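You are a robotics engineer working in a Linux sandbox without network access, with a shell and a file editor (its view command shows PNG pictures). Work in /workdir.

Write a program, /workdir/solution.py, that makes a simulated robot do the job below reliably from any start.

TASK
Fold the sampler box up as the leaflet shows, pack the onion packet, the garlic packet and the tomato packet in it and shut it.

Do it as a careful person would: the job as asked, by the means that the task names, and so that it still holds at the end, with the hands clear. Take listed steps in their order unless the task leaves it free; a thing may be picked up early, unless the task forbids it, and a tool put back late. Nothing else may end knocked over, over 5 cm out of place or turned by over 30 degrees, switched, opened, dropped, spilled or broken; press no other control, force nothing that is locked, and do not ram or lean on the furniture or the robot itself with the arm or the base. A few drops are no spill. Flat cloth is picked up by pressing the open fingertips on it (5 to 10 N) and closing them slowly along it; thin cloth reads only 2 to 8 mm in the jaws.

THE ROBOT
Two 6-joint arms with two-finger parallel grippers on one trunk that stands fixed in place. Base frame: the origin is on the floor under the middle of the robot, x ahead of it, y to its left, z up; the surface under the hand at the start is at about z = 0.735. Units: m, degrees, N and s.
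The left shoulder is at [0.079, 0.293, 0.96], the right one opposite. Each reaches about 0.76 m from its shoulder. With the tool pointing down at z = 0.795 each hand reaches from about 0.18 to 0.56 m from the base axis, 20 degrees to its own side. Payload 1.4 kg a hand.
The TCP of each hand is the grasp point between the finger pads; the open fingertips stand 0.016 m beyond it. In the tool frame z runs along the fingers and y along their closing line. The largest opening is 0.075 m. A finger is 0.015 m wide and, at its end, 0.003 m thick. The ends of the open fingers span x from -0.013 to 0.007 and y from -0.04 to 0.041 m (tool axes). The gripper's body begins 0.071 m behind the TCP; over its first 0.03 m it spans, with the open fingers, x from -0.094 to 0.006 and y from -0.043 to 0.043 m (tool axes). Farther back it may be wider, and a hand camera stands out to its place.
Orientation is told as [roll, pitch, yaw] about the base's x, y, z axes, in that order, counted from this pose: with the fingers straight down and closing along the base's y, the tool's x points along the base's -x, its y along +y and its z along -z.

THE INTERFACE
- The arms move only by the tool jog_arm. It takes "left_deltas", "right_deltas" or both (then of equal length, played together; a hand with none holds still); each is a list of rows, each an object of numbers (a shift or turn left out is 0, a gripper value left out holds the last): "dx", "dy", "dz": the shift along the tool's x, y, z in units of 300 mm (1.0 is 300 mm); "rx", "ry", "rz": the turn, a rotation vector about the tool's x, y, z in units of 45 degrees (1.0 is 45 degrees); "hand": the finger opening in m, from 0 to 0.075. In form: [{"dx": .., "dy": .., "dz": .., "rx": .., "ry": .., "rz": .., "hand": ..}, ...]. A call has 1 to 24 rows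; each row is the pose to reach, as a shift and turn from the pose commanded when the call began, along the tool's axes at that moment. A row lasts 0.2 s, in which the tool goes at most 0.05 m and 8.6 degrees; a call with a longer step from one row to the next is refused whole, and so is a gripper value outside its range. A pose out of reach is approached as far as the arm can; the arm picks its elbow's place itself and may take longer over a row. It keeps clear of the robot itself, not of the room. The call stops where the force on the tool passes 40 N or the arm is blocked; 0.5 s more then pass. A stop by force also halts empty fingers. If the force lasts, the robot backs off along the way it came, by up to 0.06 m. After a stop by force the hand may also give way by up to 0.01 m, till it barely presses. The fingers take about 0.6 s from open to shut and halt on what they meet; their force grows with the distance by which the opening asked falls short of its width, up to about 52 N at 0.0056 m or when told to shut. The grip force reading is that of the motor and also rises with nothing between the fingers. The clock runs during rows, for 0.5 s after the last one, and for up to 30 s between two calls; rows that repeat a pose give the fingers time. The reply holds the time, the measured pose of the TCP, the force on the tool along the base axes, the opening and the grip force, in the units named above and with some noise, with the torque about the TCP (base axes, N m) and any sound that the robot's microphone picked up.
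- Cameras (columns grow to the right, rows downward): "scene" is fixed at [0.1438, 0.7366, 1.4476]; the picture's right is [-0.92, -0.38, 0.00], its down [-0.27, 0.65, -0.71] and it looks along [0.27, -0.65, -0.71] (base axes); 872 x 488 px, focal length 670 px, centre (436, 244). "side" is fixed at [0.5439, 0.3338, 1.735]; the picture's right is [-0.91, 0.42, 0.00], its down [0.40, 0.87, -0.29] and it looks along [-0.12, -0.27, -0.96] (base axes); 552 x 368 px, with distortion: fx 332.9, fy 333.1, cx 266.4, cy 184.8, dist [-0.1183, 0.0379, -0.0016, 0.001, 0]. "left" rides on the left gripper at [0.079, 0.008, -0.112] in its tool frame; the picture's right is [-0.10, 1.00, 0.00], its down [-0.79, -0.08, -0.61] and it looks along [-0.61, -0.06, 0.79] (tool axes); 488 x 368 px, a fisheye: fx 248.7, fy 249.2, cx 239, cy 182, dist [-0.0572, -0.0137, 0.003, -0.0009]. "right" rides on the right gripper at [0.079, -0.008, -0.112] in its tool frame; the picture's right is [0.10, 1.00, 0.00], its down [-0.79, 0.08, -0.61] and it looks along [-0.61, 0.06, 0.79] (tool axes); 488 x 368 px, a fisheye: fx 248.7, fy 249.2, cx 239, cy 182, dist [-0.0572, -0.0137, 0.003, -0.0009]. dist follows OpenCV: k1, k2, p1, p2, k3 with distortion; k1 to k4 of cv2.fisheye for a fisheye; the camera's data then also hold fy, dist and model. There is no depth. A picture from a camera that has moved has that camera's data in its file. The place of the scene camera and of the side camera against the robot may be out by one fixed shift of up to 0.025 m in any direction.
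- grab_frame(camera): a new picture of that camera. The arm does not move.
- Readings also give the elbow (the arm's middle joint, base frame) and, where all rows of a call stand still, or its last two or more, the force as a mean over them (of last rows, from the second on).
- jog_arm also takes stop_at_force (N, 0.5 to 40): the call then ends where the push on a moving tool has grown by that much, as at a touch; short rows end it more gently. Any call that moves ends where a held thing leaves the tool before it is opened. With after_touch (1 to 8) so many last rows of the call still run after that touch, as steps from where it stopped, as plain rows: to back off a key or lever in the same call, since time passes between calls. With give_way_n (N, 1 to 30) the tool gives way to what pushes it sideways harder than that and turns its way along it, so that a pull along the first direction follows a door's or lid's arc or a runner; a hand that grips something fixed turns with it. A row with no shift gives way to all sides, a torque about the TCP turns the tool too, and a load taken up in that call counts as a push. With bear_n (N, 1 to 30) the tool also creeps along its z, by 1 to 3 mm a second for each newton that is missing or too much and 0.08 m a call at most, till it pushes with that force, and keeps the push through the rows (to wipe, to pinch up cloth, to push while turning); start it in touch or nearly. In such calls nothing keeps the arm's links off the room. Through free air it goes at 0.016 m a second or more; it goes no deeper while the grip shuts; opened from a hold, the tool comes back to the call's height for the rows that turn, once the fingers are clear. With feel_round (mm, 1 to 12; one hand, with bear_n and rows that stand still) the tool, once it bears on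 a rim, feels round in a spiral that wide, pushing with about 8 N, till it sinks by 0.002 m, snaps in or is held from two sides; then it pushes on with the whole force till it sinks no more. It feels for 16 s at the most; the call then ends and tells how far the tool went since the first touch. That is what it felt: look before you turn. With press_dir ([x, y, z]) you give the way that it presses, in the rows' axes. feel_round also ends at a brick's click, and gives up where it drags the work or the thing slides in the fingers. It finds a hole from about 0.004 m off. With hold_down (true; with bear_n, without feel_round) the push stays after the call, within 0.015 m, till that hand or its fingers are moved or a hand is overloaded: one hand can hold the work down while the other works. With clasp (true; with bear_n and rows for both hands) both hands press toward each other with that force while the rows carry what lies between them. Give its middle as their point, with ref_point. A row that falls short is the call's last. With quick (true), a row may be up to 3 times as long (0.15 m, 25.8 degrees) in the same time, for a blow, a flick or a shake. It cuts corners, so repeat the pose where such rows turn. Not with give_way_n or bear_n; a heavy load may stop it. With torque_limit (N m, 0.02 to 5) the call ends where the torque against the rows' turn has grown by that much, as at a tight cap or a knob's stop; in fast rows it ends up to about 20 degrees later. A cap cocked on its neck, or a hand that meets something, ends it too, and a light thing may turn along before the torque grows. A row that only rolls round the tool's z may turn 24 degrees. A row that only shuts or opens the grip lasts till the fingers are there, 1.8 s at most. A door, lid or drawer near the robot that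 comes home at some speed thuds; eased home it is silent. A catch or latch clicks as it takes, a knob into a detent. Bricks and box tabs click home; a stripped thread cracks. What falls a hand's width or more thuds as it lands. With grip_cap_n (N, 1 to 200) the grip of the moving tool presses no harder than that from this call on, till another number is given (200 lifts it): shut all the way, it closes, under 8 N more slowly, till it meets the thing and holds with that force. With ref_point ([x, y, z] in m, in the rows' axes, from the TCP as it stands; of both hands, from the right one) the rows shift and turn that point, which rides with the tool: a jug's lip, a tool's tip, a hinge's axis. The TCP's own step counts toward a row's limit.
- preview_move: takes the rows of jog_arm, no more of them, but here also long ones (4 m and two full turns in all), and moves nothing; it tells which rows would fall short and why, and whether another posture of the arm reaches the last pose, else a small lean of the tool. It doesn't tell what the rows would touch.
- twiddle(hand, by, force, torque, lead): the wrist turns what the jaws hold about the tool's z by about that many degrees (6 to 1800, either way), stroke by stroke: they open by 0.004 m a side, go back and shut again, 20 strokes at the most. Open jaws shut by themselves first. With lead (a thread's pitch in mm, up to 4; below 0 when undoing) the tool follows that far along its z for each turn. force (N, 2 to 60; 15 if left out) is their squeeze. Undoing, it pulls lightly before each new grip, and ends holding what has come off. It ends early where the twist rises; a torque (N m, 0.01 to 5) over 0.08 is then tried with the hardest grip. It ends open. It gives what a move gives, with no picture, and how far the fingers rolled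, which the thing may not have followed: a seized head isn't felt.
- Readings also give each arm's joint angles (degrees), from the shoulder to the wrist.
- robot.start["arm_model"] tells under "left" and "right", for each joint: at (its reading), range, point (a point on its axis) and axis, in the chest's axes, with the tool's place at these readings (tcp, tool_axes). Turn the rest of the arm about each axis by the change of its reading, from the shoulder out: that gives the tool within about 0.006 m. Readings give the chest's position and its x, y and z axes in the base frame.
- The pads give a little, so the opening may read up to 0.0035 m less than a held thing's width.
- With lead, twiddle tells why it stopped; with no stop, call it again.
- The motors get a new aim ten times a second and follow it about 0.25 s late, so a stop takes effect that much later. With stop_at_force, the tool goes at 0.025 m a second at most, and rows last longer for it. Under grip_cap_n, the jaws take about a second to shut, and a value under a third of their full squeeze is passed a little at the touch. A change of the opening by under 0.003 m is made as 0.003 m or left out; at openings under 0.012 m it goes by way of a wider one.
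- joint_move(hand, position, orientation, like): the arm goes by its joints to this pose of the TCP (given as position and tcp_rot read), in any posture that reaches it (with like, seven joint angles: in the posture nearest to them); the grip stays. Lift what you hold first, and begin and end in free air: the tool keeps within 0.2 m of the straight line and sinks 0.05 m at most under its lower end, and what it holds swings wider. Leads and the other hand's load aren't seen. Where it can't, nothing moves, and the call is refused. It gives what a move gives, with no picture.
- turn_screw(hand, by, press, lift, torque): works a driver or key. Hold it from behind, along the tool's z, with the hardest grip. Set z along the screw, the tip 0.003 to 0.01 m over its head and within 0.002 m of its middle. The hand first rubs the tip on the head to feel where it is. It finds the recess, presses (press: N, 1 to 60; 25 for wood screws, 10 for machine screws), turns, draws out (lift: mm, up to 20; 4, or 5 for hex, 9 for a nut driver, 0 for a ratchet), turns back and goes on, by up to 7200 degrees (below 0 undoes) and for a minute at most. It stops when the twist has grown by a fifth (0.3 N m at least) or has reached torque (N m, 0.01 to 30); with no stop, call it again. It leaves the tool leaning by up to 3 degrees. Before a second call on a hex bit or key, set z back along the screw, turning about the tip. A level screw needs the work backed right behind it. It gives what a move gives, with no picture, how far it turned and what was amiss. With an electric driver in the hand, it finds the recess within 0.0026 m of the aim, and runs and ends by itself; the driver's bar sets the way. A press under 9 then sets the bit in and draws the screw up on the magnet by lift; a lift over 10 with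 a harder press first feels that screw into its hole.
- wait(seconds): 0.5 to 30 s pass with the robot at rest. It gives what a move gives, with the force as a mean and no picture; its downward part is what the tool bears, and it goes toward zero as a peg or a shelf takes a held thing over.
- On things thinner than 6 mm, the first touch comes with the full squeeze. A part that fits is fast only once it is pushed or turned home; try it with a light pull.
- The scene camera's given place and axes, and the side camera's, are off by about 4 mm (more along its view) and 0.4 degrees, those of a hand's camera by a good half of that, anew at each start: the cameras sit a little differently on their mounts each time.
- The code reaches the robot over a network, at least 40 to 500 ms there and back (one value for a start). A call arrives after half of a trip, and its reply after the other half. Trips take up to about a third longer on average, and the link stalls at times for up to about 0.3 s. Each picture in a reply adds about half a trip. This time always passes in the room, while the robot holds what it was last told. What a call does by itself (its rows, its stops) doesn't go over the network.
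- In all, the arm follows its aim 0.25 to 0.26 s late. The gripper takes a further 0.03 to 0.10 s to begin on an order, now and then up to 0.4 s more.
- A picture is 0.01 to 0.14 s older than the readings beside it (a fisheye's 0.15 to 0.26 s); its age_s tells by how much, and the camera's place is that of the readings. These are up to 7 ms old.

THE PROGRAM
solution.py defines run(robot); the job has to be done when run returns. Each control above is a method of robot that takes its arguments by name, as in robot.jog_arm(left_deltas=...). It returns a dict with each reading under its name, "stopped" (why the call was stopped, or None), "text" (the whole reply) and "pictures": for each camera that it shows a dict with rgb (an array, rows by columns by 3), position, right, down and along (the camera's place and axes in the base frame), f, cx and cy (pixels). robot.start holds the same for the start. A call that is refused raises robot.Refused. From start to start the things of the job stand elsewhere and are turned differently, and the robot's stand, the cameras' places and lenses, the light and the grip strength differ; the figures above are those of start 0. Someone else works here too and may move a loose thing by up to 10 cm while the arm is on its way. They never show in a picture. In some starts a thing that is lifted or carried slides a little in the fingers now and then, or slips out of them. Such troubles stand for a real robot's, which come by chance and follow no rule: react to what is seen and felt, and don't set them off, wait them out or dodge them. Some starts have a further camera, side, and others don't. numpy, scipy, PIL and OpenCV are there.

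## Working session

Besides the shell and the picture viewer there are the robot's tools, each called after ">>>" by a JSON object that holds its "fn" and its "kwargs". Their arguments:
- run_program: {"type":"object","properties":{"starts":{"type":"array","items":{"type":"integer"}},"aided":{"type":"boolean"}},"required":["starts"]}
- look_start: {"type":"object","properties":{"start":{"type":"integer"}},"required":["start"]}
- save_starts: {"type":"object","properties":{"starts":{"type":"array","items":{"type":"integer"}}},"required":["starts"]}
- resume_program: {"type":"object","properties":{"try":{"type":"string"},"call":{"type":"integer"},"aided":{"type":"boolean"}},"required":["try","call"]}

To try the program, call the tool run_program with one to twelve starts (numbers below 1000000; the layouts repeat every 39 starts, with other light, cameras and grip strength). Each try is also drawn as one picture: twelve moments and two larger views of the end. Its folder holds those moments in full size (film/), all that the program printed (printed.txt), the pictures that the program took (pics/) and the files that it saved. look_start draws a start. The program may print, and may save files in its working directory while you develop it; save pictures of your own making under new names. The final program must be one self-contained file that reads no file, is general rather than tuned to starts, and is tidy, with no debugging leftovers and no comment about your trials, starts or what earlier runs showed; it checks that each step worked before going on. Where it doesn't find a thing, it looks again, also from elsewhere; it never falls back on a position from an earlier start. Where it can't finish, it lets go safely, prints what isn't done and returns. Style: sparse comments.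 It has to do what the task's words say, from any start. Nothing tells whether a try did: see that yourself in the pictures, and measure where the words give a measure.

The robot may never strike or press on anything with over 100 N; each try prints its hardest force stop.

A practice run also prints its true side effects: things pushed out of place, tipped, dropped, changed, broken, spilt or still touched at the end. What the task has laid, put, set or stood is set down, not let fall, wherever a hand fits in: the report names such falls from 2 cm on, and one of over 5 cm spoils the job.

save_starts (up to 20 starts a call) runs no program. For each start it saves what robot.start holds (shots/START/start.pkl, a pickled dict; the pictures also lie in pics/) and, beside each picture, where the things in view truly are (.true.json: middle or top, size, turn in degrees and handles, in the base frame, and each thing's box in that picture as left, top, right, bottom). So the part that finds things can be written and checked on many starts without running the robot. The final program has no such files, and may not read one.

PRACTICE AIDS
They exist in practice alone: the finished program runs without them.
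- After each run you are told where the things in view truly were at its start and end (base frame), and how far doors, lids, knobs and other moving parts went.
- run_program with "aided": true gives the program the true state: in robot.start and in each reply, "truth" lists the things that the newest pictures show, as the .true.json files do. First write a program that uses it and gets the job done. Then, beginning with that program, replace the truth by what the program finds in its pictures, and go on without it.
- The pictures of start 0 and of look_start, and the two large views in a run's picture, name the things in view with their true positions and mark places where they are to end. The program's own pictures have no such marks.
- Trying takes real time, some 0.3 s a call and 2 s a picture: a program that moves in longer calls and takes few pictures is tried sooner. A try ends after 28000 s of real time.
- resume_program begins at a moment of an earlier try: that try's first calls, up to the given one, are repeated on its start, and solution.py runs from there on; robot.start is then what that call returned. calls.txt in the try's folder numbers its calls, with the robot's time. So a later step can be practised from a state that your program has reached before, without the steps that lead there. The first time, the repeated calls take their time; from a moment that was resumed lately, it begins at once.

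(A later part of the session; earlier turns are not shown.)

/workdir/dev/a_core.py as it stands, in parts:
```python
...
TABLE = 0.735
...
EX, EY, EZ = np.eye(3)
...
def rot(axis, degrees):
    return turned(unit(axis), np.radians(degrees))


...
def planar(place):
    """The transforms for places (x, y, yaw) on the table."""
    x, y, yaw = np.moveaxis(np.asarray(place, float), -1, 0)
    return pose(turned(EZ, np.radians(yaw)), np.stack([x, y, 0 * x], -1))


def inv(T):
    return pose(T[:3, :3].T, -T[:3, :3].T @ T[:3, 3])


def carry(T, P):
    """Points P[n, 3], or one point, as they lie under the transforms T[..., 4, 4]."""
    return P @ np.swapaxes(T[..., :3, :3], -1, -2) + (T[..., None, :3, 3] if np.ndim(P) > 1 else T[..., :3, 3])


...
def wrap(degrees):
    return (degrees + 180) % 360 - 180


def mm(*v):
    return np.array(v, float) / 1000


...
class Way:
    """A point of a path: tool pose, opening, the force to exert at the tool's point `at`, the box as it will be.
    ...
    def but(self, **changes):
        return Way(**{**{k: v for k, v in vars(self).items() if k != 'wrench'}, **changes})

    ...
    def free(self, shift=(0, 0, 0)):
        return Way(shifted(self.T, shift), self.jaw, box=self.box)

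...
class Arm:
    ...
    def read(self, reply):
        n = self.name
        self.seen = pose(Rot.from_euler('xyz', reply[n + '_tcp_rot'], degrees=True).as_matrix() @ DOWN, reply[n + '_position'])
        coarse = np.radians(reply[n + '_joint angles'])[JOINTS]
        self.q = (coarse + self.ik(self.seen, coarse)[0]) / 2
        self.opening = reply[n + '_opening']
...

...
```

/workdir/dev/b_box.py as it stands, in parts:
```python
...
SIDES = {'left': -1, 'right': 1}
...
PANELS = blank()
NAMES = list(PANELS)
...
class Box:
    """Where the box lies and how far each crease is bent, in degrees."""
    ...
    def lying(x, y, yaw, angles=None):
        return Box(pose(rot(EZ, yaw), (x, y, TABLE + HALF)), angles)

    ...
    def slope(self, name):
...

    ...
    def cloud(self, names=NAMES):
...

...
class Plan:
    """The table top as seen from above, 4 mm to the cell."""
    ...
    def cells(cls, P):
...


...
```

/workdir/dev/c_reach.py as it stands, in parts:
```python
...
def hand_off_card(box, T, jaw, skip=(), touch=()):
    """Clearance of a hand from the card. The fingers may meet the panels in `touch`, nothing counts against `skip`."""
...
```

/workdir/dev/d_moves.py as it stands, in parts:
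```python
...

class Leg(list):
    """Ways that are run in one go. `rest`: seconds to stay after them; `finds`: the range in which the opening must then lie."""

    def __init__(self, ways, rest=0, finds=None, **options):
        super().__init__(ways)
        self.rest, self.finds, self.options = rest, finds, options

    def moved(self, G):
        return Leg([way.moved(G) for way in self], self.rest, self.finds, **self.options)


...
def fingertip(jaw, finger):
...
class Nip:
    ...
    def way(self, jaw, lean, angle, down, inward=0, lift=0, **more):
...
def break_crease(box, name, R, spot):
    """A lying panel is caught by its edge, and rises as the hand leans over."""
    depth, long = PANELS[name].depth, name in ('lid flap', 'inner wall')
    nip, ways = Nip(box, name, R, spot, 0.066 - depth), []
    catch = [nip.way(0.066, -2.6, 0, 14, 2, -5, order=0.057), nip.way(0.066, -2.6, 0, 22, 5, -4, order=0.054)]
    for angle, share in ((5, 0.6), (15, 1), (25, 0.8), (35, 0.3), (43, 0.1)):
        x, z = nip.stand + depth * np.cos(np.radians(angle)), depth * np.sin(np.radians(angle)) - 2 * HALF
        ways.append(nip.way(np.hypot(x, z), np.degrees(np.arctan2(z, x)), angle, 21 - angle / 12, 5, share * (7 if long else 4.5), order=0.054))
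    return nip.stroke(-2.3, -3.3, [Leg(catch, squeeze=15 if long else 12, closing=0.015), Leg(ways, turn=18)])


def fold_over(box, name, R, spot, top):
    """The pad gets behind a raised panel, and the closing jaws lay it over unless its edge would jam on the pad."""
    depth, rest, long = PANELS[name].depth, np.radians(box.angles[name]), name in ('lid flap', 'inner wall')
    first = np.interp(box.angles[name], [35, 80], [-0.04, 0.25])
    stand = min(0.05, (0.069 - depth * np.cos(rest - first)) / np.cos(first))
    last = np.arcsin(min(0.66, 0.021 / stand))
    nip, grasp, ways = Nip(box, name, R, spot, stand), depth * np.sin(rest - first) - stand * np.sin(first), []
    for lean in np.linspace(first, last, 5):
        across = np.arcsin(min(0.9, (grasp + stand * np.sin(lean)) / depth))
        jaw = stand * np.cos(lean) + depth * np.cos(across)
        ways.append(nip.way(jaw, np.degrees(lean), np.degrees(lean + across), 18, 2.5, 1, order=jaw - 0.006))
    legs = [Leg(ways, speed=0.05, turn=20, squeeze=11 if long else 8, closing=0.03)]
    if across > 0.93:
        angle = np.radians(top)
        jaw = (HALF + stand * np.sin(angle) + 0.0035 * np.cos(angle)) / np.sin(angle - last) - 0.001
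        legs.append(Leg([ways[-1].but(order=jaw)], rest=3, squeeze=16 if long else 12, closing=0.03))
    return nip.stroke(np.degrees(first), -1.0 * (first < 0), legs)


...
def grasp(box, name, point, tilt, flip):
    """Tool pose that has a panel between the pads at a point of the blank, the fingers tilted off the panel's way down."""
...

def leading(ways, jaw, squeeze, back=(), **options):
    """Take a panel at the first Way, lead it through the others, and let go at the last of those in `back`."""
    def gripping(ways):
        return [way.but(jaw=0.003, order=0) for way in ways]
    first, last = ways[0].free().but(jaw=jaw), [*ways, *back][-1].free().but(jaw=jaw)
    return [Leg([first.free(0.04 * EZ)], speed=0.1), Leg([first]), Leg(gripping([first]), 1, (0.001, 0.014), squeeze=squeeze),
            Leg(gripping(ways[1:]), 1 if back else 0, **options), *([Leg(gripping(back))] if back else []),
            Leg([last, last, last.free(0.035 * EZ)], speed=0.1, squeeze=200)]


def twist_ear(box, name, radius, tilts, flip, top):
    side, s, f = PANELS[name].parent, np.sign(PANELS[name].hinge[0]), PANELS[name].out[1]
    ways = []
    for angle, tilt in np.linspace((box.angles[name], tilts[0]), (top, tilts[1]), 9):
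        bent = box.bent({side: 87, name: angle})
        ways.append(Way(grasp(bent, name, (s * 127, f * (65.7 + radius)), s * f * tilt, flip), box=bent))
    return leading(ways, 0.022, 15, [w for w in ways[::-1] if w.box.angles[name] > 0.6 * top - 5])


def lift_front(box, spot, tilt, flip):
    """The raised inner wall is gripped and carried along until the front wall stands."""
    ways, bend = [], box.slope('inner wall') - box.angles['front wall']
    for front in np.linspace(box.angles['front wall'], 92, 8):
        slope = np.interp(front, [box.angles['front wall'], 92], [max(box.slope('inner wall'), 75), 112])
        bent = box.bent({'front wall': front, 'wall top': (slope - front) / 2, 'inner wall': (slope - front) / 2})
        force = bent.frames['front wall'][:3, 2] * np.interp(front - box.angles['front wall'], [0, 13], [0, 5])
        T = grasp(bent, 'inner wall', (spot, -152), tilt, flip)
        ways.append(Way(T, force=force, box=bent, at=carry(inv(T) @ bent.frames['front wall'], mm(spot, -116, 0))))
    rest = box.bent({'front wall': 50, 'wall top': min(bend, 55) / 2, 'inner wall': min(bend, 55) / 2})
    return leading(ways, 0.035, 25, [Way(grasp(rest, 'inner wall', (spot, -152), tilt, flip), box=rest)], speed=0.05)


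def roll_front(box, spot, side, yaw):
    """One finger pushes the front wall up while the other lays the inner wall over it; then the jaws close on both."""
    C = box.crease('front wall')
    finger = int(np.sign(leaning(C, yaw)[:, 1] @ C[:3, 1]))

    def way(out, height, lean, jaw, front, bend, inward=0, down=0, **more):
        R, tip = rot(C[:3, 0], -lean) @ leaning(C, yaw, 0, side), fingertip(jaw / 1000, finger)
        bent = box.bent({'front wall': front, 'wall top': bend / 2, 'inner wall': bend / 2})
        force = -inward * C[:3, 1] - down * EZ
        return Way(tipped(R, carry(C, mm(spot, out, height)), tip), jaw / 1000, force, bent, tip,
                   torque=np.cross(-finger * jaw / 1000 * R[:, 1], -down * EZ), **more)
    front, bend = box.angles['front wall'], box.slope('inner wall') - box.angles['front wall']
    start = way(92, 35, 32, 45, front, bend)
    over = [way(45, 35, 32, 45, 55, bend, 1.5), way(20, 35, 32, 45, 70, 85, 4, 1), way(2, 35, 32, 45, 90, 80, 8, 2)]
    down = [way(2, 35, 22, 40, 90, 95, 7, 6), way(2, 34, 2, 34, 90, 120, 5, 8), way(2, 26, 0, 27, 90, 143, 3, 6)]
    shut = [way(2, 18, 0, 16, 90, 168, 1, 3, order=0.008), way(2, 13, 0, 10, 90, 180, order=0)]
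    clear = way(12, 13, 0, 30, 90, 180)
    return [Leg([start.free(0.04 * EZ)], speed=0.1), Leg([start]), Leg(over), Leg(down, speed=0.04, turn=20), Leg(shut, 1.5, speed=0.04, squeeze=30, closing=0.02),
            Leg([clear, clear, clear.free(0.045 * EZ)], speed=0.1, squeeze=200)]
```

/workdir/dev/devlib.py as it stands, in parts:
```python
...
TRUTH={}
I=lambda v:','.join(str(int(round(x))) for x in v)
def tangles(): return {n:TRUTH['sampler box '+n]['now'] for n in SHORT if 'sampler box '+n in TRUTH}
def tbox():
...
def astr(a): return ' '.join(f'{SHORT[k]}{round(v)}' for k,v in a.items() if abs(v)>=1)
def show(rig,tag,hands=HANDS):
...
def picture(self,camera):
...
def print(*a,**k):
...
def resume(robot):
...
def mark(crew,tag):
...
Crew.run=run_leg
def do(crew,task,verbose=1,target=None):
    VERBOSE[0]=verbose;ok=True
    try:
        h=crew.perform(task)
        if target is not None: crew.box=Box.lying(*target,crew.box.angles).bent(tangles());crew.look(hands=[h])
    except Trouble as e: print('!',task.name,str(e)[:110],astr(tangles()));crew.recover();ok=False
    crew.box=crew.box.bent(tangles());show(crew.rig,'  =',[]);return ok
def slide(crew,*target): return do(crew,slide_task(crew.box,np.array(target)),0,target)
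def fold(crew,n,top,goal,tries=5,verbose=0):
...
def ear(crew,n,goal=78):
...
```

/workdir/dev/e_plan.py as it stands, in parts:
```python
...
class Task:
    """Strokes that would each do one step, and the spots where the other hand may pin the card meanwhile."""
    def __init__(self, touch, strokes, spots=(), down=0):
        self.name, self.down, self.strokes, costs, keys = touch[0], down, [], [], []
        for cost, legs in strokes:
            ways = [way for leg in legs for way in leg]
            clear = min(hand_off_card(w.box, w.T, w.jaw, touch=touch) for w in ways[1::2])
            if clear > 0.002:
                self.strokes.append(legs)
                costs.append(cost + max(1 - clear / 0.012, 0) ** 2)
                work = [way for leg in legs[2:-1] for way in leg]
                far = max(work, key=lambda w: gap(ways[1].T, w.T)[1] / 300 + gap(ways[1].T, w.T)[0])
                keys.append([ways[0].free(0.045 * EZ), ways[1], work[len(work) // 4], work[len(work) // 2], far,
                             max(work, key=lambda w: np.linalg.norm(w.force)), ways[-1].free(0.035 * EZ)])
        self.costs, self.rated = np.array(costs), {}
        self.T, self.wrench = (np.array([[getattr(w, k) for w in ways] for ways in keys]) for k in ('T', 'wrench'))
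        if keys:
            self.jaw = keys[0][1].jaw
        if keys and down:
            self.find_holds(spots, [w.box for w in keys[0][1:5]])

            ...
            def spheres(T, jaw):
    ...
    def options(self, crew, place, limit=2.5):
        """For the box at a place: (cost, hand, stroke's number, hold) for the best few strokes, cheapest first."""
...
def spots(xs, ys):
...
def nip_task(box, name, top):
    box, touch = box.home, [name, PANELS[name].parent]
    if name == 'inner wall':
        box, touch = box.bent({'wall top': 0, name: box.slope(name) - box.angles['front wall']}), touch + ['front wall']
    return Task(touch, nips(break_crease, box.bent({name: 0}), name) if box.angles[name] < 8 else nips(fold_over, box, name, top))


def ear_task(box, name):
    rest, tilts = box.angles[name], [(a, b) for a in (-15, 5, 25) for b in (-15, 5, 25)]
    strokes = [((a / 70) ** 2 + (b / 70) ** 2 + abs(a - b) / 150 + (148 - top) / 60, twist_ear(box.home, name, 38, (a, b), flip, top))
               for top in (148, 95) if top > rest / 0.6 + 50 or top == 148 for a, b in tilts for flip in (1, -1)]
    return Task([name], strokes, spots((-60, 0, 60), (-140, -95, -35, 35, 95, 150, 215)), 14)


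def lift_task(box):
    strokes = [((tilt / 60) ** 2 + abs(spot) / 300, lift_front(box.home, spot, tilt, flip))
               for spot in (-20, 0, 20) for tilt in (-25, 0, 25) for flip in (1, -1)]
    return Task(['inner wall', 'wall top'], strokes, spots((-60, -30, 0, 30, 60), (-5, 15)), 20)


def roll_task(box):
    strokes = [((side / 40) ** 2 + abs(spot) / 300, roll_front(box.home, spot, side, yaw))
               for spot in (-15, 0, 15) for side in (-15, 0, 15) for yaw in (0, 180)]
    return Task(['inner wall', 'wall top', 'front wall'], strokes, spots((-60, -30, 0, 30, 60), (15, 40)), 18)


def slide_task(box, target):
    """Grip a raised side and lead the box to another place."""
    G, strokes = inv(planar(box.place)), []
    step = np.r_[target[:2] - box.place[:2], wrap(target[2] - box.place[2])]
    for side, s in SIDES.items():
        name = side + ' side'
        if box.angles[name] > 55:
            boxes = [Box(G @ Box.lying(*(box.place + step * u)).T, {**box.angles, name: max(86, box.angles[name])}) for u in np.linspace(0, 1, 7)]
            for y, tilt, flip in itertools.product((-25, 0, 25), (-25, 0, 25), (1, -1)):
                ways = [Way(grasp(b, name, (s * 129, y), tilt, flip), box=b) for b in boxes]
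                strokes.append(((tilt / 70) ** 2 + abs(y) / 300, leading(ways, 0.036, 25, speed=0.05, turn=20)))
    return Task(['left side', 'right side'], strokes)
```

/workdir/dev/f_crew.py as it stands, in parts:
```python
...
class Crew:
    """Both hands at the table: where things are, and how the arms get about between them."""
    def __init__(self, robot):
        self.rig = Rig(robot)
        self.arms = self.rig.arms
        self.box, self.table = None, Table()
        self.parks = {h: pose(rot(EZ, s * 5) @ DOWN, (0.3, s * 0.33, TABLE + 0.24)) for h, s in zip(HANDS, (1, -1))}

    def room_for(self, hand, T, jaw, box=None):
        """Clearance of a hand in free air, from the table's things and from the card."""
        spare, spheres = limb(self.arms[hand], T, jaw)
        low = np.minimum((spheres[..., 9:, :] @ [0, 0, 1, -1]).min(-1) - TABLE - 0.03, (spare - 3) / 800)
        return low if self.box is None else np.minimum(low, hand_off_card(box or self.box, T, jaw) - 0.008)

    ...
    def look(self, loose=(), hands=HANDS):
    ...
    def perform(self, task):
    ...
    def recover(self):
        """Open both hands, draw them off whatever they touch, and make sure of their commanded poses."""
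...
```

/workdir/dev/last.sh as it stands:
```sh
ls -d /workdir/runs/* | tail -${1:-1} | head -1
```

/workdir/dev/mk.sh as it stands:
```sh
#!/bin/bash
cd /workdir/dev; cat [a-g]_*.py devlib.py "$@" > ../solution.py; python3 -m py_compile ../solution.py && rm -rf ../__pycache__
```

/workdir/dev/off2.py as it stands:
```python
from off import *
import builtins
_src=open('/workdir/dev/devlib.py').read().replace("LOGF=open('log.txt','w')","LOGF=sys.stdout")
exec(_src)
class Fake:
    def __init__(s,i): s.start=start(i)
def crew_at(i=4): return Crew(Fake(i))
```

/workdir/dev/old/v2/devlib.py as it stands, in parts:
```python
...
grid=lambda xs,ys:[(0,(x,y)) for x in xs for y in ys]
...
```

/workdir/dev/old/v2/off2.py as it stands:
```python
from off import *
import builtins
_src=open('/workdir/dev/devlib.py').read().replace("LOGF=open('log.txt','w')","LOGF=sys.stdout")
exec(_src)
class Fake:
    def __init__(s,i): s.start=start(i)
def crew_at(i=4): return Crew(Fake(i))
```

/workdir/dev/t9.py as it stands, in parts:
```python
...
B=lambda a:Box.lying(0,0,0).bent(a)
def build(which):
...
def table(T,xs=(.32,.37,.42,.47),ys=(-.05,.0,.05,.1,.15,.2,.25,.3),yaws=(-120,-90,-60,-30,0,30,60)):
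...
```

```bash
cd /workdir/dev; cat > t11.py <<'E'
from t9 import *
T={k+'2':ear_task(B({**S,n:50}),n) for k,n in (('LF','left front ear'),('RF','right front ear'),('LB','left back ear'),('RB','right back ear'))}
table(T)
E
python3 t11.py
```

```text
yaw:    -120     -90      -60      -30      0        30       60      
LF2  32 22...... ........ ........ 24...... 12334..7 1112245. 555455.. 
LF2  37 23...... 121347.. 444.4445 22333444 11112234 111123.. 312356.. 
LF2  42 3....... 223467.. 43435455 12222334 11122345 111135.. 11135... 
LF2  47 ........ 3335.... 22233445 11223344 112333.. 11134... 113..... 2.5s
RF2  32 ........ ........ .222234. ........ ........ ........ ........ 
RF2  37 44445556 121233.. .32234.. ........ ........ ........ ........ 
RF2  42 4343457. 322335.. ..354... ........ ........ ........ ........ 
RF2  47 22236... 33334... ........ ........ ........ ........ ........ 1.1s
LB2  32 ........ 2234.... 3222224. 11111111 33332233 65333333 ........ 
LB2  37 ........ 345..... 2111124. 11111111 11111111 11211111 33745555 
LB2  42 ........ .46..... 1111124. 11111112 11111111 11111113 1222467. 
LB2  47 ........ ........ 3211235. 11111113 11111112 11111244 11235... 2.9s
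RB2  32 223334.. 32213... ........ ........ ........ ........ 22...... 
RB2  37 112335.. 5434.... ........ ........ ........ ........ 23...... 
RB2  42 11135... 64...... ........ ........ ........ ........ 3....... 
RB2  47 123..... ........ ........ ........ ........ ........ ........ 1.2s
```

```bash
cd /workdir/dev; cat > t11.py <<'E'
from t9 import *
b=B(S);n='right back ear'
for top in (148,135,120):
  for flip in (1,-1):
    print(top,flip,[round(1e3*min(hand_off_card(w.box,w.T,w.jaw,touch=[n]) for leg in twist_ear(b,n,r,(0,t),flip,top) for w in leg)) for r in (38,43) for t in (-15,5,25,40)])
E
python3 t11.py
```

```text
148 1 [2, 6, 7, 6, 4, 9, 10, 8]
148 -1 [-2, -2, 0, 1, -2, -2, 3, 3]
135 1 [8, 12, 12, 10, 11, 12, 12, 12]
135 -1 [-2, -2, 1, 1, -2, 0, 3, 3]
120 1 [12, 12, 12, 12, 12, 12, 12, 12]
120 -1 [-2, 0, 1, 1, -2, 3, 3, 3]
```

```bash
cd /workdir/dev; python3 - <<'E'
s=open('e_plan.py').read()
a=s.index('def ear_task');b=s.index('def lift_task')
s=s[:a]+'''def ear_task(box, name):
    rest, radius, strokes = box.angles[name], 1000 * PANELS[name].depth - 11, []
    for top, a, b, flip in itertools.product((148, 125, 100), (-10, 20), (-10, 12, 30), (1, -1)):
        if top == 148 or 0.6 * (top - 12) > rest + 20:
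            cost = (a / 70) ** 2 + (b / 80) ** 2 + abs(a - b) / 200 + (148 - top) / 60
            strokes.append((cost, twist_ear(box.home, name, radius, (a, b), flip, top)))
    return Task([name], strokes, spots((-60, 0, 60), (-140, -95, -35, 35, 95, 150, 215)), 14)


'''+s[b:]
s=s.replace("max(1 - clear / 0.012, 0) ** 2)","0.6 * max(1 - clear / 0.012, 0) ** 2)")
open('e_plan.py','w').write(s)
s=open('d_moves.py').read()
s=s.replace("(s * 127, f","(s * 129, f")
open('d_moves.py','w').write(s)
E
cat > t11.py <<'E'
from t9 import *
T=build(['RF','RB'])
T.update({k+'2':ear_task(B({**S,n:55}),n) for k,n in (('RF','right front ear'),('RB','right back ear'))})
table(T)
E
python3 t11.py
```

```text
RF 30 0.6s; RB 23 0.5s; 
yaw:    -120     -90      -60      -30      0        30       60      
RF   32 ........ ........ 77...... 223334.. 12224... 23...... 7..455.. 
RF   37 ........ ...8.... 446..... 22233... 1124..65 4....... ...468.. 
RF   42 73227... ........ 4456.... 22237445 13..6666 ........ ........ 
RF   47 32127... ........ 4445.7.. 234....8 ........ ........ ........ 3.1s
RB   32 212334.. 2211387. 33...... 63334... 22222234 33222222 ........ 
RB   37 011127.. 222..978 ........ ...55... 22222234 32222223 54343356 
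RB   42 0001.88. 2.....98 ........ ........ .3222345 22222234 4444456. 
RB   47 002..... ........ ........ ........ ........ 43222346 444567.. 3.8s
RF2  32 ........ ...68... .21000.. ........ 12233334 22222224 ...53335 
RF2  37 23444345 000003.. 21110... .....6.. 113.4445 11433344 ...54356 
RF2  42 .322555. 11101... .221.87. 4.....67 1....... 13....67 ...5546. 
RF2  47 11126... 2121.... ..3...8. 3....... ........ ........ ........ 2.9s
RB2  32 112325.. 2111.... ........ 33353333 23333333 35..4322 12...... 
RB2  37 11112... 522..... ..544443 .3333334 .2222223 2...4223 112....8 
RB2  42 0002.... .....6.. ....5444 ..333333 ..222233 5..53224 22...... 
RB2  47 01...... ........ ........ ........ ...32234 ...43345 3....... 2.0s
```

```bash
cd /workdir/dev; cat > x4.py <<'E'

def main(robot):
    crew=resume(robot)
    ear(crew,'left front ear');ear(crew,'left back ear')
    slide(crew,.37,.125,0)
    ear(crew,'right front ear',45);ear(crew,'right back ear',45);mark(crew,'ears')
    fold(crew,'inner wall',138,60,4,1);mark(crew,'inner')
E
./mk.sh x4.py s11_sides.py
```

```text
(no output)
```

>>> {"fn": "resume_program", "kwargs": {"try": "runs/037_start11", "call": 94, "aided": true}}

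```text
start 11: the program ran to its end; ended at 387 s after 124 calls; force stops 0; side effects: none; picture: runs/038_start11/film.png
truly, at the start (base frame, m): sampler box middle [0.375, 0.141, 0.736], turned -5.0 degrees; onion packet middle [0.541, -0.25, 0.751], turned 141.0 degrees; sampler box inside top [0.375, 0.142, 0.738], turned -5.0 degrees; garlic packet middle [0.47, -0.198, 0.751], turned 144.0 degrees; tomato packet middle [0.398, -0.147, 0.751], turned 147.0 degrees; sampler box front wall middle [0.367, 0.048, 0.736], turned to -0.0 degrees (shut 90.0, open 0.0); sampler box left side middle [0.255, 0.151, 0.736], turned to 0.0 degrees (shut 90.0, open 0.0); sampler box left front ear middle [0.247, 0.056, 0.736], turned to -0.0 degrees (shut 90.0, open 0.0); sampler box wall top middle [0.365, 0.021, 0.736], turned to -0.0 degrees (shut 90.0, open 0.0); sampler box inner wall middle [0.362, -0.005, 0.736], turned to 0.0 degrees (shut 90.0, open 0.0); sampler box back wall middle [0.382, 0.233, 0.736], turned to -0.0 degrees (shut 90.0, open 0.0); sampler box left back ear middle [0.263, 0.242, 0.736], turned to 0.0 degrees (shut 90.0, open 0.0); sampler box right side middle [0.494, 0.131, 0.736], turned to 0.0 degrees (shut 90.0, open 0.0); sampler box right front ear middle [0.486, 0.036, 0.736], turned to -0.0 degrees (shut 90.0, open 0.0); sampler box right back ear middle [0.502, 0.223, 0.736], turned to 0.0 degrees (shut 90.0, open 0.0); sampler box lid middle [0.39, 0.32, 0.736], turned to -0.0 degrees (shut 90.0, open 0.0)
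truly, at the end (base frame, m): sampler box middle [0.36, 0.132, 0.737], turned -3.0 degrees; onion packet middle [0.541, -0.25, 0.751], turned 141.0 degrees; sampler box inside top [0.36, 0.133, 0.738], turned -3.0 degrees; garlic packet middle [0.47, -0.198, 0.751], turned 144.0 degrees; tomato packet middle [0.398, -0.147, 0.751], turned 147.0 degrees; sampler box inner wall middle [0.354, 0.006, 0.765], turned to 4.2 degrees (shut 90.0, open 0.0); sampler box wall top middle [0.354, 0.014, 0.74], turned to 66.6 degrees (shut 90.0, open 0.0); sampler box front wall middle [0.355, 0.039, 0.737], turned to 0.0 degrees (shut 90.0, open 0.0); sampler box left front ear middle [0.261, 0.066, 0.774], turned to 80.6 degrees (shut 90.0, open 0.0); sampler box right front ear middle [0.464, 0.031, 0.756], turned to -1.3 degrees (shut 90.0, open 0.0); sampler box right side middle [0.469, 0.126, 0.757], turned to 59.4 degrees (shut 90.0, open 0.0); sampler box left side middle [0.246, 0.138, 0.752], turned to 40.5 degrees (shut 90.0, open 0.0); sampler box back wall middle [0.365, 0.224, 0.737], turned to -0.1 degrees (shut 90.0, open 0.0); packet tray middle [0.47, -0.198, 0.74], turned 54.0 degrees; sampler box right back ear middle [0.474, 0.218, 0.756], turned to -1.3 degrees (shut 90.0, open 0.0); sampler box left back ear middle [0.25, 0.23, 0.751], turned to -1.3 degrees (shut 90.0, open 0.0)
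truly, parts that move: sampler box front wall turns from 90 (shut) to 0 (open) degrees: -0 at the start, -1.9 to 0.8 on the way, 0 at the end; sampler box left side turns from 90 (shut) to 0 (open) degrees: 0 at the start, 0 to 129.6 on the way, 40.5 at the end; sampler box left front ear turns from 90 (shut) to 0 (open) degrees: -0 at the start, -1.4 to 147.1 on the way, 80.6 at the end; sampler box wall top turns from 90 (shut) to 0 (open) degrees: -0 at the start, -0.2 to 118 on the way, 66.6 at the end; sampler box inner wall turns from 90 (shut) to 0 (open) degrees: 0 at the start, -0.5 to 15.5 on the way, 4.2 at the end; sampler box back wall turns from 90 (shut) to 0 (open) degrees: -0 at the start, -0.8 to 0.5 on the way, -0.1 at the end; sampler box left back ear turns from 90 (shut) to 0 (open) degrees: 0 at the start, -2.8 to 0.1 on the way, -1.3 at the end; sampler box right side turns from 90 (shut) to 0 (open) degrees: 0 at the start, 0 to 129.3 on the way, 59.4 at the end
```

```bash
cd /workdir/dev; cat $(./last.sh)/log.txt
```

```text
> left front ear left z 5,-17,-98 x 1,98,-17 hold 60,-140,5 err 7,-2,0 t 185.3 cpu 0.7
  = LS75 RS74 LF82 F-1 | 414,146,737,-18,0
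> left back ear left z 5,17,-98 x 1,-98,-17 hold 0,-140,2 err 4,6,0 t 216.4 cpu 0.7
! left back ear the left hand missed its grip LS37 RS74 LB-3 LF81
  = LS40 RS74 LB-1 LF81 | 416,144,737,-20,0
> left side left z -7,0,-100 x 0,-100,0 hold None err 4,6,1 t 242.7 cpu 0.2
  = LS40 RS74 LB-1 LF81 | 366,124,737,-2,0
> right front ear right z -5,34,-94 x -2,-94,-34 hold 0,150,2 err 2,4,1 t 262.8 cpu 0.4
! right front ear the right hand missed its grip LS40 RS47 LB-1 LF81 RF-4
  = LS40 RS59 LB-1 LF81 RF-1 | 359,131,737,-3,0
> right back ear left z -5,-34,-94 x -2,94,-34 hold -60,-140,3 err 2,5,0 t 294.4 cpu 0.8
! right back ear the left hand missed its grip LS40 RS59 LB-1 RB-1 LF81 RF-1
  = LS40 RS59 LB-1 RB-1 LF81 RF-1 | 357,128,737,-3,0
mark ears t 319.0
> inner wall left z 0,4,-100 x -100,0,0 hold None err 7,0,0 t 322.9 cpu 0.2
   jaw 74.2/75.0 e 1,-2,6 F -1,2,18 lag 53 
   jaw 63.3/66.0 e 1,-1,4 F 2,-7,22 lag 74 
   jaw 56.5/60.6 e 2,-2,2 F 0,-7,15 lag 86 T22 I14
   jaw 75.0/75.0 e 0,-4,3 F -2,3,-1 lag 10 T5
  = LS40 RS59 LB-1 RB-1 LF81 RF-1 T5 | 358,130,737,-3,0
> inner wall left z 0,4,-100 x -100,0,0 hold None err 6,0,0 t 337.9 cpu 0.2
   jaw 74.7/75.0 e -4,-1,6 F -2,3,19 lag 56 
   jaw 62.5/66.0 e -3,-3,4 F 1,-8,20 lag 73 
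   jaw 55.8/60.6 e -2,-3,1 F 0,-8,14 lag 81 T28 I16
   jaw 75.0/75.0 e 5,-6,3 F -1,2,-1 lag 8 T8
  = LS40 RS59 LB-1 RB-1 LF81 RF-1 T8 | 359,129,737,-3,0
> inner wall left z 0,4,-100 x -100,0,0 hold None err 6,2,0 t 352.9 cpu 0.2
   jaw 74.5/75.0 e -2,1,5 F 1,-1,21 lag 53 
   jaw 55.5/55.7 e -1,-2,0 F 1,-4,20 lag 91 T51 I15
   jaw 75.0/75.0 e -1,-2,1 F 0,0,-2 lag 13 T21
  = LS40 RS59 LB-1 RB-1 LF81 RF-1 T21 I2 | 360,134,737,-3,0
> inner wall left z 0,4,-100 x -100,0,0 hold None err 7,2,0 t 367.4 cpu 0.2
   jaw 74.7/75.0 e 1,-1,5 F -4,5,19 lag 53 
   jaw 39.8/43.1 e 2,-1,-1 F -1,-4,21 lag 90 T89 I15
   jaw 17.5/43.1 e 1,6,-8 F -1,-1,19 lag 81 T118 I9
   jaw 75.0/75.0 e 0,-3,1 F -2,2,-2 lag 12 T67 I4
  = LS40 RS59 LB-1 RB-1 LF81 RF-1 T67 I4 | 360,132,737,-3,0
mark inner t 386.8
```

```bash
cd /workdir/dev; python3 - <<'E'
s=open('d_moves.py').read()
a=s.index('def leading');b=s.index('def lift_front')
s=s[:a]+'''def leading(ways, jaws, squeeze, back=(), **options):
    """Take a panel at the first Way, lead it through the others and then through `back`, and let go."""
    def gripping(ways):
        return [way.but(jaw=0.003, order=0) for way in ways]
    first, last = ways[0].free().but(jaw=jaws[0]), [*ways, *back][-1].free().but(jaw=jaws[1])
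    return [Leg([first.free(0.04 * EZ)], speed=0.1), Leg([first]), Leg(gripping([first]), 1, (0.001, 0.014), squeeze=squeeze),
            Leg(gripping(ways[1:]), 1 if back else 0, **options), *([Leg(gripping(back))] if back else []),
            Leg([last, last, last.free(0.035 * EZ)], speed=0.1, squeeze=200)]


def twist_ear(box, name, radius, tilts, flip, top):
    side, s, f = PANELS[name].parent, np.sign(PANELS[name].hinge[0]), PANELS[name].out[1]
    ways, states = [], np.linspace((87, box.angles[name], tilts[0]), (87, top, tilts[1]), 9)
    states[0, 0] = max(box.angles[side], 76)
    for lean, angle, tilt in states:
        bent = box.bent({side: lean, name: angle})
        ways.append(Way(grasp(bent, name, (s * 129, f * (65.7 + radius)), s * f * tilt, flip), box=bent))
    ways[0].box = box
    return leading(ways, (0.036, 0.022), 15, [w for w in ways[::-1] if w.box.angles[name] > 0.6 * top - 5])


'''+s[b:]
s=s.replace("leading(ways, 0.035, 25,","leading(ways, (0.04, 0.035), 25,")
s=s.replace("depth, long = PANELS[name].depth, name in ('lid flap', 'inner wall')","depth, long = DEPTHS[name], name in ('lid flap', 'wall top')")
s=s.replace("depth, rest, long = PANELS[name].depth, np.radians(box.angles[name]), name in ('lid flap', 'inner wall')","depth, rest, long = DEPTHS[name], np.radians(box.angles[name]), name in ('lid flap', 'wall top')")
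s=s.replace('''class Leg(list):''','''DEPTHS = {**{name: panel.depth for name, panel in PANELS.items()}, 'wall top': 0.052}


class Leg(list):''')
s=s.replace("'wall top': (slope - front) / 2, 'inner wall': (slope - front) / 2}","'wall top': slope - front, 'inner wall': 0}")
s=s.replace("'wall top': min(bend, 55) / 2, 'inner wall': min(bend, 55) / 2}","'wall top': min(bend, 55), 'inner wall': 0}")
s=s.replace("'wall top': bend / 2, 'inner wall': bend / 2}","'wall top': min(bend, 90), 'inner wall': max(bend - 90, 0)}")
open('d_moves.py','w').write(s)
s=open('e_plan.py').read()
s=s.replace('''    if name == 'inner wall':
        box, touch = box.bent({'wall top': 0, name: box.slope(name) - box.angles['front wall']}), touch + ['front wall']
''','''    touch += ['inner wall'] * (name == 'wall top')
''')
s=s.replace("leading(ways, 0.036, 25,","leading(ways, (0.044, 0.04), 25,")
open('e_plan.py','w').write(s)
E
sed -i "s/fold(crew,'inner wall',138,60,4,1)/fold(crew,'wall top',145,60,4,0)/" x4.py
cat >> x4.py <<'E'
    if do(crew,lift_task(crew.box)): mark(crew,'lift');do(crew,roll_task(crew.box))
E
./mk.sh x4.py s11_sides.py
```

```text
(no output)
```

>>> {"fn": "resume_program", "kwargs": {"try": "runs/037_start11", "call": 94, "aided": true}}

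```text
start 11: the program ran to its end; ended at 383 s after 113 calls; force stops 0; side effects: none; picture: runs/039_start11/film.png
truly, at the start (base frame, m): sampler box middle [0.375, 0.141, 0.736], turned -5.0 degrees; onion packet middle [0.541, -0.25, 0.751], turned 141.0 degrees; sampler box inside top [0.375, 0.142, 0.738], turned -5.0 degrees; garlic packet middle [0.47, -0.198, 0.751], turned 144.0 degrees; tomato packet middle [0.398, -0.147, 0.751], turned 147.0 degrees; sampler box front wall middle [0.367, 0.048, 0.736], turned to -0.0 degrees (shut 90.0, open 0.0); sampler box left side middle [0.255, 0.151, 0.736], turned to 0.0 degrees (shut 90.0, open 0.0); sampler box left front ear middle [0.247, 0.056, 0.736], turned to -0.0 degrees (shut 90.0, open 0.0); sampler box wall top middle [0.365, 0.021, 0.736], turned to -0.0 degrees (shut 90.0, open 0.0); sampler box inner wall middle [0.362, -0.005, 0.736], turned to 0.0 degrees (shut 90.0, open 0.0); sampler box back wall middle [0.382, 0.233, 0.736], turned to -0.0 degrees (shut 90.0, open 0.0); sampler box left back ear middle [0.263, 0.242, 0.736], turned to 0.0 degrees (shut 90.0, open 0.0); sampler box right side middle [0.494, 0.131, 0.736], turned to 0.0 degrees (shut 90.0, open 0.0); sampler box right front ear middle [0.486, 0.036, 0.736], turned to -0.0 degrees (shut 90.0, open 0.0); sampler box right back ear middle [0.502, 0.223, 0.736], turned to 0.0 degrees (shut 90.0, open 0.0); sampler box lid middle [0.39, 0.32, 0.736], turned to -0.0 degrees (shut 90.0, open 0.0)
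truly, at the end (base frame, m): sampler box middle [0.369, 0.128, 0.737], turned -1.0 degrees; onion packet middle [0.541, -0.25, 0.751], turned 141.0 degrees; sampler box inside top [0.369, 0.129, 0.738], turned -1.0 degrees; garlic packet middle [0.47, -0.198, 0.751], turned 144.0 degrees; tomato packet middle [0.398, -0.147, 0.751], turned 147.0 degrees; sampler box left lid wing middle [0.262, 0.312, 0.737], turned to 0.1 degrees (shut 90.0, open 0.0); sampler box left back ear middle [0.293, 0.198, 0.765], turned to 80.9 degrees (shut 90.0, open 0.0); sampler box lid middle [0.371, 0.308, 0.736], turned to 0.0 degrees (shut 90.0, open 0.0); sampler box lid flap middle [0.372, 0.391, 0.737], turned to 0.0 degrees (shut 90.0, open 0.0); sampler box back wall middle [0.37, 0.22, 0.737], turned to -0.0 degrees (shut 90.0, open 0.0); sampler box right back ear middle [0.451, 0.202, 0.766], turned to 67.5 degrees (shut 90.0, open 0.0); sampler box left side middle [0.267, 0.129, 0.76], turned to 76.6 degrees (shut 90.0, open 0.0); sampler box right lid wing middle [0.481, 0.309, 0.737], turned to 0.1 degrees (shut 90.0, open 0.0); packet tray middle [0.47, -0.198, 0.74], turned 54.0 degrees; sampler box left front ear middle [0.294, 0.058, 0.766], turned to 80.5 degrees (shut 90.0, open 0.0); sampler box right side middle [0.473, 0.126, 0.759], turned to 72.0 degrees (shut 90.0, open 0.0)
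truly, parts that move: sampler box front wall turns from 90 (shut) to 0 (open) degrees: -0 at the start, -1.7 to 0.5 on the way, -0 at the end; sampler box left side turns from 90 (shut) to 0 (open) degrees: 0 at the start, 0 to 86.9 on the way, 76.6 at the end; sampler box left front ear turns from 90 (shut) to 0 (open) degrees: -0 at the start, -0.9 to 146.6 on the way, 80.5 at the end; sampler box wall top turns from 90 (shut) to 0 (open) degrees: -0 at the start, -0.4 to 77.7 on the way, 36.4 at the end; sampler box inner wall turns from 90 (shut) to 0 (open) degrees: 0 at the start, -0.2 to 15.4 on the way, 3.7 at the end; sampler box back wall turns from 90 (shut) to 0 (open) degrees: -0 at the start, -0.5 to 0.5 on the way, -0 at the end; sampler box left back ear turns from 90 (shut) to 0 (open) degrees: 0 at the start, 0 to 147.3 on the way, 80.9 at the end; sampler box right side turns from 90 (shut) to 0 (open) degrees: 0 at the start, 0 to 84 on the way, 72 at the end
```

```bash
cd /workdir/dev; cat $(./last.sh)/log.txt
```

```text
> left front ear left z 23,-17,-96 x 4,98,-17 hold 60,-140,5 err 7,-3,0 t 185.1 cpu 0.6
  = LS76 RS74 LF81 F-1 | 414,146,737,-19,0
> left back ear left z 24,17,-96 x 4,-98,-17 hold 0,-140,2 err 6,6,1 t 215.3 cpu 0.6
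  = LS76 RS74 LB82 LF81 F-1 | 414,146,737,-19,0
> left side left z 7,0,-100 x 0,100,0 hold None err 6,3,0 t 247.3 cpu 0.2
  = LS77 RS74 LB82 LF81 | 368,119,737,-1,0
! right front ear no way to get at the right front ear LS77 RS74 LB82 LF81
  = LS77 RS74 LB82 LF81 | 368,119,737,-1,0
> right back ear left z -23,-34,-91 x -8,94,-33 hold -60,-140,2 err 2,2,0 t 280.0 cpu 0.7
  = LS77 RS72 LB82 RB68 LF81 | 367,119,737,-1,0
mark ears t 305.5
> wall top left z 0,4,-100 x -100,0,0 hold None err 5,1,1 t 309.6 cpu 0.2
  = LS77 RS72 LB82 RB68 LF81 T7 | 368,122,737,-1,0
> wall top left z 0,4,-100 x -100,0,0 hold None err 5,0,0 t 325.4 cpu 0.2
  = LS77 RS72 LB81 RB68 LF81 T10 | 369,121,737,-1,0
> wall top left z 0,4,-100 x -100,0,0 hold None err 6,2,1 t 341.1 cpu 0.2
! wall top stopped in row 15 (left hand): the held thing left the tool; the commanded pose is now the measured one LS77 RS72 LB81 RB68 LF80 T42 I8
  = LS77 RS72 LB81 RB68 LF80 T23 I3 | 369,131,737,-1,0
> wall top left z 0,4,-100 x -100,0,0 hold None err 7,0,0 t 363.8 cpu 0.2
  = LS77 RS72 LB81 RB68 LF80 T36 I4 | 369,128,737,-1,0
mark inner t 376.7
! inner wall no way to get at the inner wall LS77 RS72 LB81 RB68 LF80 T36 I4
  = LS77 RS72 LB81 RB68 LF80 T36 I4 | 369,128,737,-1,0
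```

```bash
cd /workdir/dev; python3 - <<'E'
s=open('d_moves.py').read()
s=s.replace('''DEPTHS = {**{name: panel.depth for name, panel in PANELS.items()}, 'wall top': 0.052}


''','').replace("DEPTHS[name]","PANELS[name].depth").replace("('lid flap', 'wall top')","('lid flap', 'inner wall')")
a=s.index('def lift_front');b=s.index('def roll_front')
s=s[:a]+'''def lift_front(box, spot, tilt, flip, upright):
    """The raised inner wall is gripped and carried along until the front wall stands."""
    def way(front, slope, push):
        bent = box.bent({'front wall': front, 'wall top': slope - front, 'inner wall': 0})
        T, F = grasp(bent, 'inner wall', (spot, -155), tilt, flip), bent.frames['front wall']
        return Way(T, force=F[:3, 2] * push, box=bent, at=carry(inv(T) @ F, mm(spot, -116, 0)))
    start = box.angles['front wall']
    ways = [way(front, np.interp(front, [start, start + 20], [max(box.slope('inner wall'), 70), upright]), 5 * (front > start))
            for front in np.linspace(start, 90, 8)]
    return leading(ways, (0.04, 0.035), 25, [way(50, upright - 15, 0)], speed=0.05)


'''+s[b:]
open('d_moves.py','w').write(s)
s=open('e_plan.py').read()
s=s.replace('''    touch += ['inner wall'] * (name == 'wall top')
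''','''    if name == 'inner wall':
        box, touch = box.bent({'wall top': 0, name: box.slope(name) - box.angles['front wall']}), touch + ['front wall']
''').replace("if box.angles[name] < 8 else","if box.angles[name] < 4.5 else")
a=s.index('def lift_task');b=s.index('def roll_task')
s=s[:a]+'''def lift_task(box):
    strokes = [((tilt / 60) ** 2 + abs(spot) / 300 + (100 - upright) / 80, lift_front(box.home, spot, tilt, flip, upright))
               for spot, tilt, flip, upright in itertools.product((-40, 0, 40), (-25, 0, 25), (1, -1), (85, 100))]
    return Task(['inner wall', 'wall top'], strokes, spots((-45, 0, 45), (-15, 12)), 20)


'''+s[b:]
open('e_plan.py','w').write(s)
E
python3 t9.py lift; cat > t11.py <<'E'
from t9 import *
t=ear_task(B({'left side':77,'right side':74,'left front ear':81,'left back ear':82}),'right front ear')
for p in ((.37,.125,0),(.373,.122,-1)): print([(round(o[0],2),*o[1:3]) for o in t.options(crew,p,4)])
E
python3 t11.py; sed -n 125,150p $(./last.sh)/calls.txt | cut -c1-100;  grep -n preview $(./last.sh)/calls.txt | tail -12 | cut -c1-150
```

```text
lift 36 0.4s; 
yaw:    -120     -90      -60      -30      0        30       60      
lift 32 ........ ........ ........ 222223.. 332234.. 4573333. 333334.. 
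lift 37 11122568 ........ 1111233. 212223.. 3222235. 4333333. 4433.... 
lift 42 2233457. 334333.. 3221234. 22212... 322233.. 433333.. 66...... 
lift 47 22346... 353335.. 322224.. 32224... 332335.. 54333... ........ 2.4s
[]
[]
125 237.6 s jog_arm
126 240.7 s jog_arm
127 242.7 s jog_arm
128 247.3 s jog_arm
129 247.4 s grab_frame
130 247.6 s grab_frame
131 247.8 s preview_move
132 249.2 s jog_arm
133 250.8 s jog_arm
134 254.5 s jog_arm
135 256.1 s wait
136 259.3 s jog_arm
137 262.0 s jog_arm
138 263.2 s jog_arm
139 263.3 s grab_frame
140 263.4 s grab_frame
141 265.6 s jog_arm
142 267.0 s jog_arm
143 271.8 s jog_arm
144 277.5 s jog_arm
145 277.6 s grab_frame
146 277.7 s grab_frame
147 278.0 s preview_move
148 280.0 s jog_arm
149 280.1 s grab_frame
150 280.2 s grab_frame
70:70 122.0 s preview_move
79:79 136.1 s preview_move
88:88 150.8 s preview_move
101:101 185.7 s preview_move
116:116 215.8 s preview_move
131:131 247.8 s preview_move
147:147 278.0 s preview_move
151:151 280.5 s preview_move
166:166 310.1 s preview_move
176:176 325.8 s preview_move
186:186 341.6 s preview_move
199:199 364.3 s preview_move
```

```bash
cd /workdir/dev; cat > c_table.py <<'E'


class Table:
    """What else stands on the table: distances from anything at all, and from anything tall."""

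    def __init__(self, edge, low, tall):
        self.edge = edge
        self.room, self.headroom = (cv2.distanceTransform(np.uint8(~m), cv2.DIST_L2, 5) * Plan.CELL for m in (low | tall, tall))

    @staticmethod
    def at(grid, P):
        i, j = np.moveaxis(np.clip(Plan.cells(P).round().astype(int), 0, np.array(grid.shape) - 1), -1, 0)
        return grid[i, j]

    def hindrance(self, T, spheres, jaw):
        """inf for strokes T[n, k] in which a finger would miss the table or meet a thing on it, or the arm would."""
        tips = carry(T, np.array([fingertip(jaw, 1), fingertip(jaw, -1)]))
        bad = (tips[..., 2] < TABLE + 0.003) & (tips[..., 0] < self.edge + 0.015)
        bad |= (tips[..., 2] < TABLE + 0.035) & (self.at(self.room, tips) < 0.012)
        return np.where(bad.any((1, 2)) | (self.overhead(spheres).min(1) < 0), np.inf, 0)

    def overhead(self, spheres):
        return (self.at(self.headroom, spheres) - spheres[..., 3] + 0.15 * (spheres[..., 2] - TABLE) - 0.01).min(-1)

    def clearance(self, box, places):
        """How much room the box would have at each of the places."""
        G, home = planar(places), box.home
        rim, floor = carry(G, home.cloud()[::3]), carry(G, PANELS['floor'].V)
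        return np.minimum(np.minimum(self.at(self.room, rim), rim[..., 0] - 0.12).min(-1), floor[..., 0].min(-1) - self.edge + 0.03)
E
python3 - <<'E'
s=open('/workdir/dev/e_plan.py').read()
a=s.index('def slide_task')
s=s[:a]+'''def slide_task(box, route):
    """Grip a raised side and lead the box along a row of places."""
    G, strokes = inv(planar(box.place)), []
    for side, s in SIDES.items():
        name = side + ' side'
        if box.angles[name] > 55:
            boxes = [Box(G @ Box.lying(*place).T, {**box.angles, name: max(86, box.angles[name])}) for place in route]
            for y, tilt, flip in itertools.product((-25, 0, 25), (-25, 0, 25), (1, -1)):
                ways = [Way(grasp(b, name, (s * 129, y), tilt, flip), box=b) for b in boxes]
                strokes.append(((tilt / 70) ** 2 + abs(y) / 300, leading(ways, (0.044, 0.04), 25, speed=0.05, turn=20)))
    return Task(['left side', 'right side'], strokes)


PLACES = np.mgrid[0.31:0.54:0.035, -0.1:0.37:0.045, -180:180:18].reshape(3, -1).T


def shift_to(place, targets):
    step = targets - place
    step[..., 2] = wrap(step[..., 2])
    return step


def route_to(table, box, target):
    """Places along which the box gets to a target without meeting anything, or None."""
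    share = np.linspace(0, 1, 9)[:, None]
    least = min(0.018, table.clearance(box, box.place)) - 0.003
    for bow in ((0, 0), (0, 0.04), (-0.03, 0.04), (0.03, 0.04), (0, 0.09), (-0.04, 0.09), (0.04, 0.09), (0, 0.14)):
        route = box.place + share * shift_to(box.place, target) + np.sin(np.pi * share) * [*bow, 0]
        if table.clearance(box, route).min() >= least:
            return route


def stations(crew, tasks, later=()):
    """Places for the box at which at least one of the tasks goes well, the best for all of them first."""
    places = PLACES[crew.table.clearance(crew.box, PLACES) > 0.022]
    step = shift_to(crew.box.place, places)
    effort, found = np.hypot(step[:, 0], step[:, 1]) + (step[:, 2] / 130) ** 2, []
    for i in np.argsort(effort):
        if found and effort[i] > min(found)[0] - 0.45 * len(tasks) - 0.1 * len(later):
            break
        costs = np.array([task.cost(crew, places[i]) for task in tasks])
        if costs.min() < 1.8:
            total = effort[i] + np.minimum(costs, 1.4).sum() + max(costs.min() - 0.7, 0) * 2
            if not found or total < min(found)[0]:
                total += 0.35 * sum(min(task.cost(crew, places[i]), 1.4) for task in later)
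            else:
                total += 0.49 * len(later)
            found.append((total, i))
    return [places[i] for _, i in sorted(found)]
'''
open('/workdir/dev/e_plan.py','w').write(s)
s=open('/workdir/dev/f_crew.py').read()
s=s.replace("self.box, self.table = None, Table()","self.box = self.table = None")
s=s.replace("        return low if self.box is None else np.minimum(low,","        if self.table:\n            low = np.minimum(low, self.table.overhead(spheres))\n        return low if self.box is None else np.minimum(low,")
s+='''
    def slide(self, target):
        """Bring the box to a place, or a part of the way there; tells whether there was a way."""
        route = route_to(self.table, self.box, target)
        for count in (9, 6, 4) if route is not None else ():
            task = slide_task(self.box, route[:count])
            if task.options(self, self.box.place):
                hand = self.perform(task)
                self.box = Box.lying(*route[count - 1], self.box.angles)
                self.look(hands=[hand])
                return count
        return 0

    def prepare(self, tasks, later=()):
        """The task that goes best, after the box has been brought to where one goes well."""
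        for good in (0.9, 1.3, 1.8, 2.5):
            best = min(tasks, key=lambda task: task.cost(self, self.box.place))
            if best.cost(self, self.box.place) < good:
                break
            for target in stations(self, tasks, later)[:12]:
                if np.abs(shift_to(self.box.place, target) * [1, 1, 0.003]).max() > 0.012 and self.slide(target):
                    break
        return best
'''
open('/workdir/dev/f_crew.py','w').write(s)
s=open('/workdir/dev/devlib.py').read()
a=s.index('def do(crew')
s=s[:a]+'''def true_table(edge,far=.66):
    t=TRUTH.get('packet tray') or dict(centre=TRUTH['garlic packet']['centre'],yaw=TRUTH['garlic packet']['yaw']-90)
    P=(np.stack([Plan.X,Plan.Y,Plan.X*0],-1)-t['centre'])@rot(EZ,t['yaw'])
    return Table(edge,(abs(P[...,0])<.067)&(abs(P[...,1])<.147),Plan.X>far)
_slide=Crew.slide
def slide_(crew,target):
    v=VERBOSE[0];VERBOSE[0]=0;r=_slide(crew,target);VERBOSE[0]=v;crew.box=crew.box.bent(tangles())
    if r: print('  slid',r,I(target*[1e3,1e3,1]),'->',I(tbox().place*[1e3,1e3,1]))
    return r
Crew.slide=slide_
def do(crew,tasks,verbose=1,later=()):
    ok=True
    try:
        t0=time.process_time();task=crew.prepare(tasks,later);VERBOSE[0]=verbose
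        if time.process_time()-t0>3: print('  planning %.0f s'%(time.process_time()-t0))
        crew.perform(task)
    except Trouble as e: print('!',str(e)[:110],astr(tangles()));crew.recover();ok=False
    crew.box=crew.box.bent(tangles());show(crew.rig,'  =',[]);return ok
def fold(crew,names,top,goal,tries=5,verbose=0):
    for k in range(tries):
        todo=[n for n in names if crew.box.slope(n)<goal]
        if todo: do(crew,[nip_task(crew.box,n,top) for n in todo],verbose)
def ears(crew,goal=60):
    for k in range(6):
        todo=[n for n in NAMES if 'ear' in n and crew.box.angles[n]<goal]
        if todo: do(crew,[ear_task(crew.box,n) for n in todo],0)
'''
open('/workdir/dev/devlib.py','w').write(s)
E
cat > x4.py <<'E'

def main(robot):
    crew=resume(robot);crew.rig.picture('scene');crew.table=true_table(.217)
    ears(crew,45);mark(crew,'ears')
    fold(crew,['inner wall'],145,55,4);mark(crew,'inner')
    if do(crew,[lift_task(crew.box)]): mark(crew,'lift');do(crew,[roll_task(crew.box)])
E
cp $(./last.sh)/state_ears.py s11_a.py; grep -n ' 305\.\| 306\.' $(./last.sh)/calls.txt; ./mk.sh x4.py s11_a.py
```

```text
162:162 305.5 s jog_arm
```

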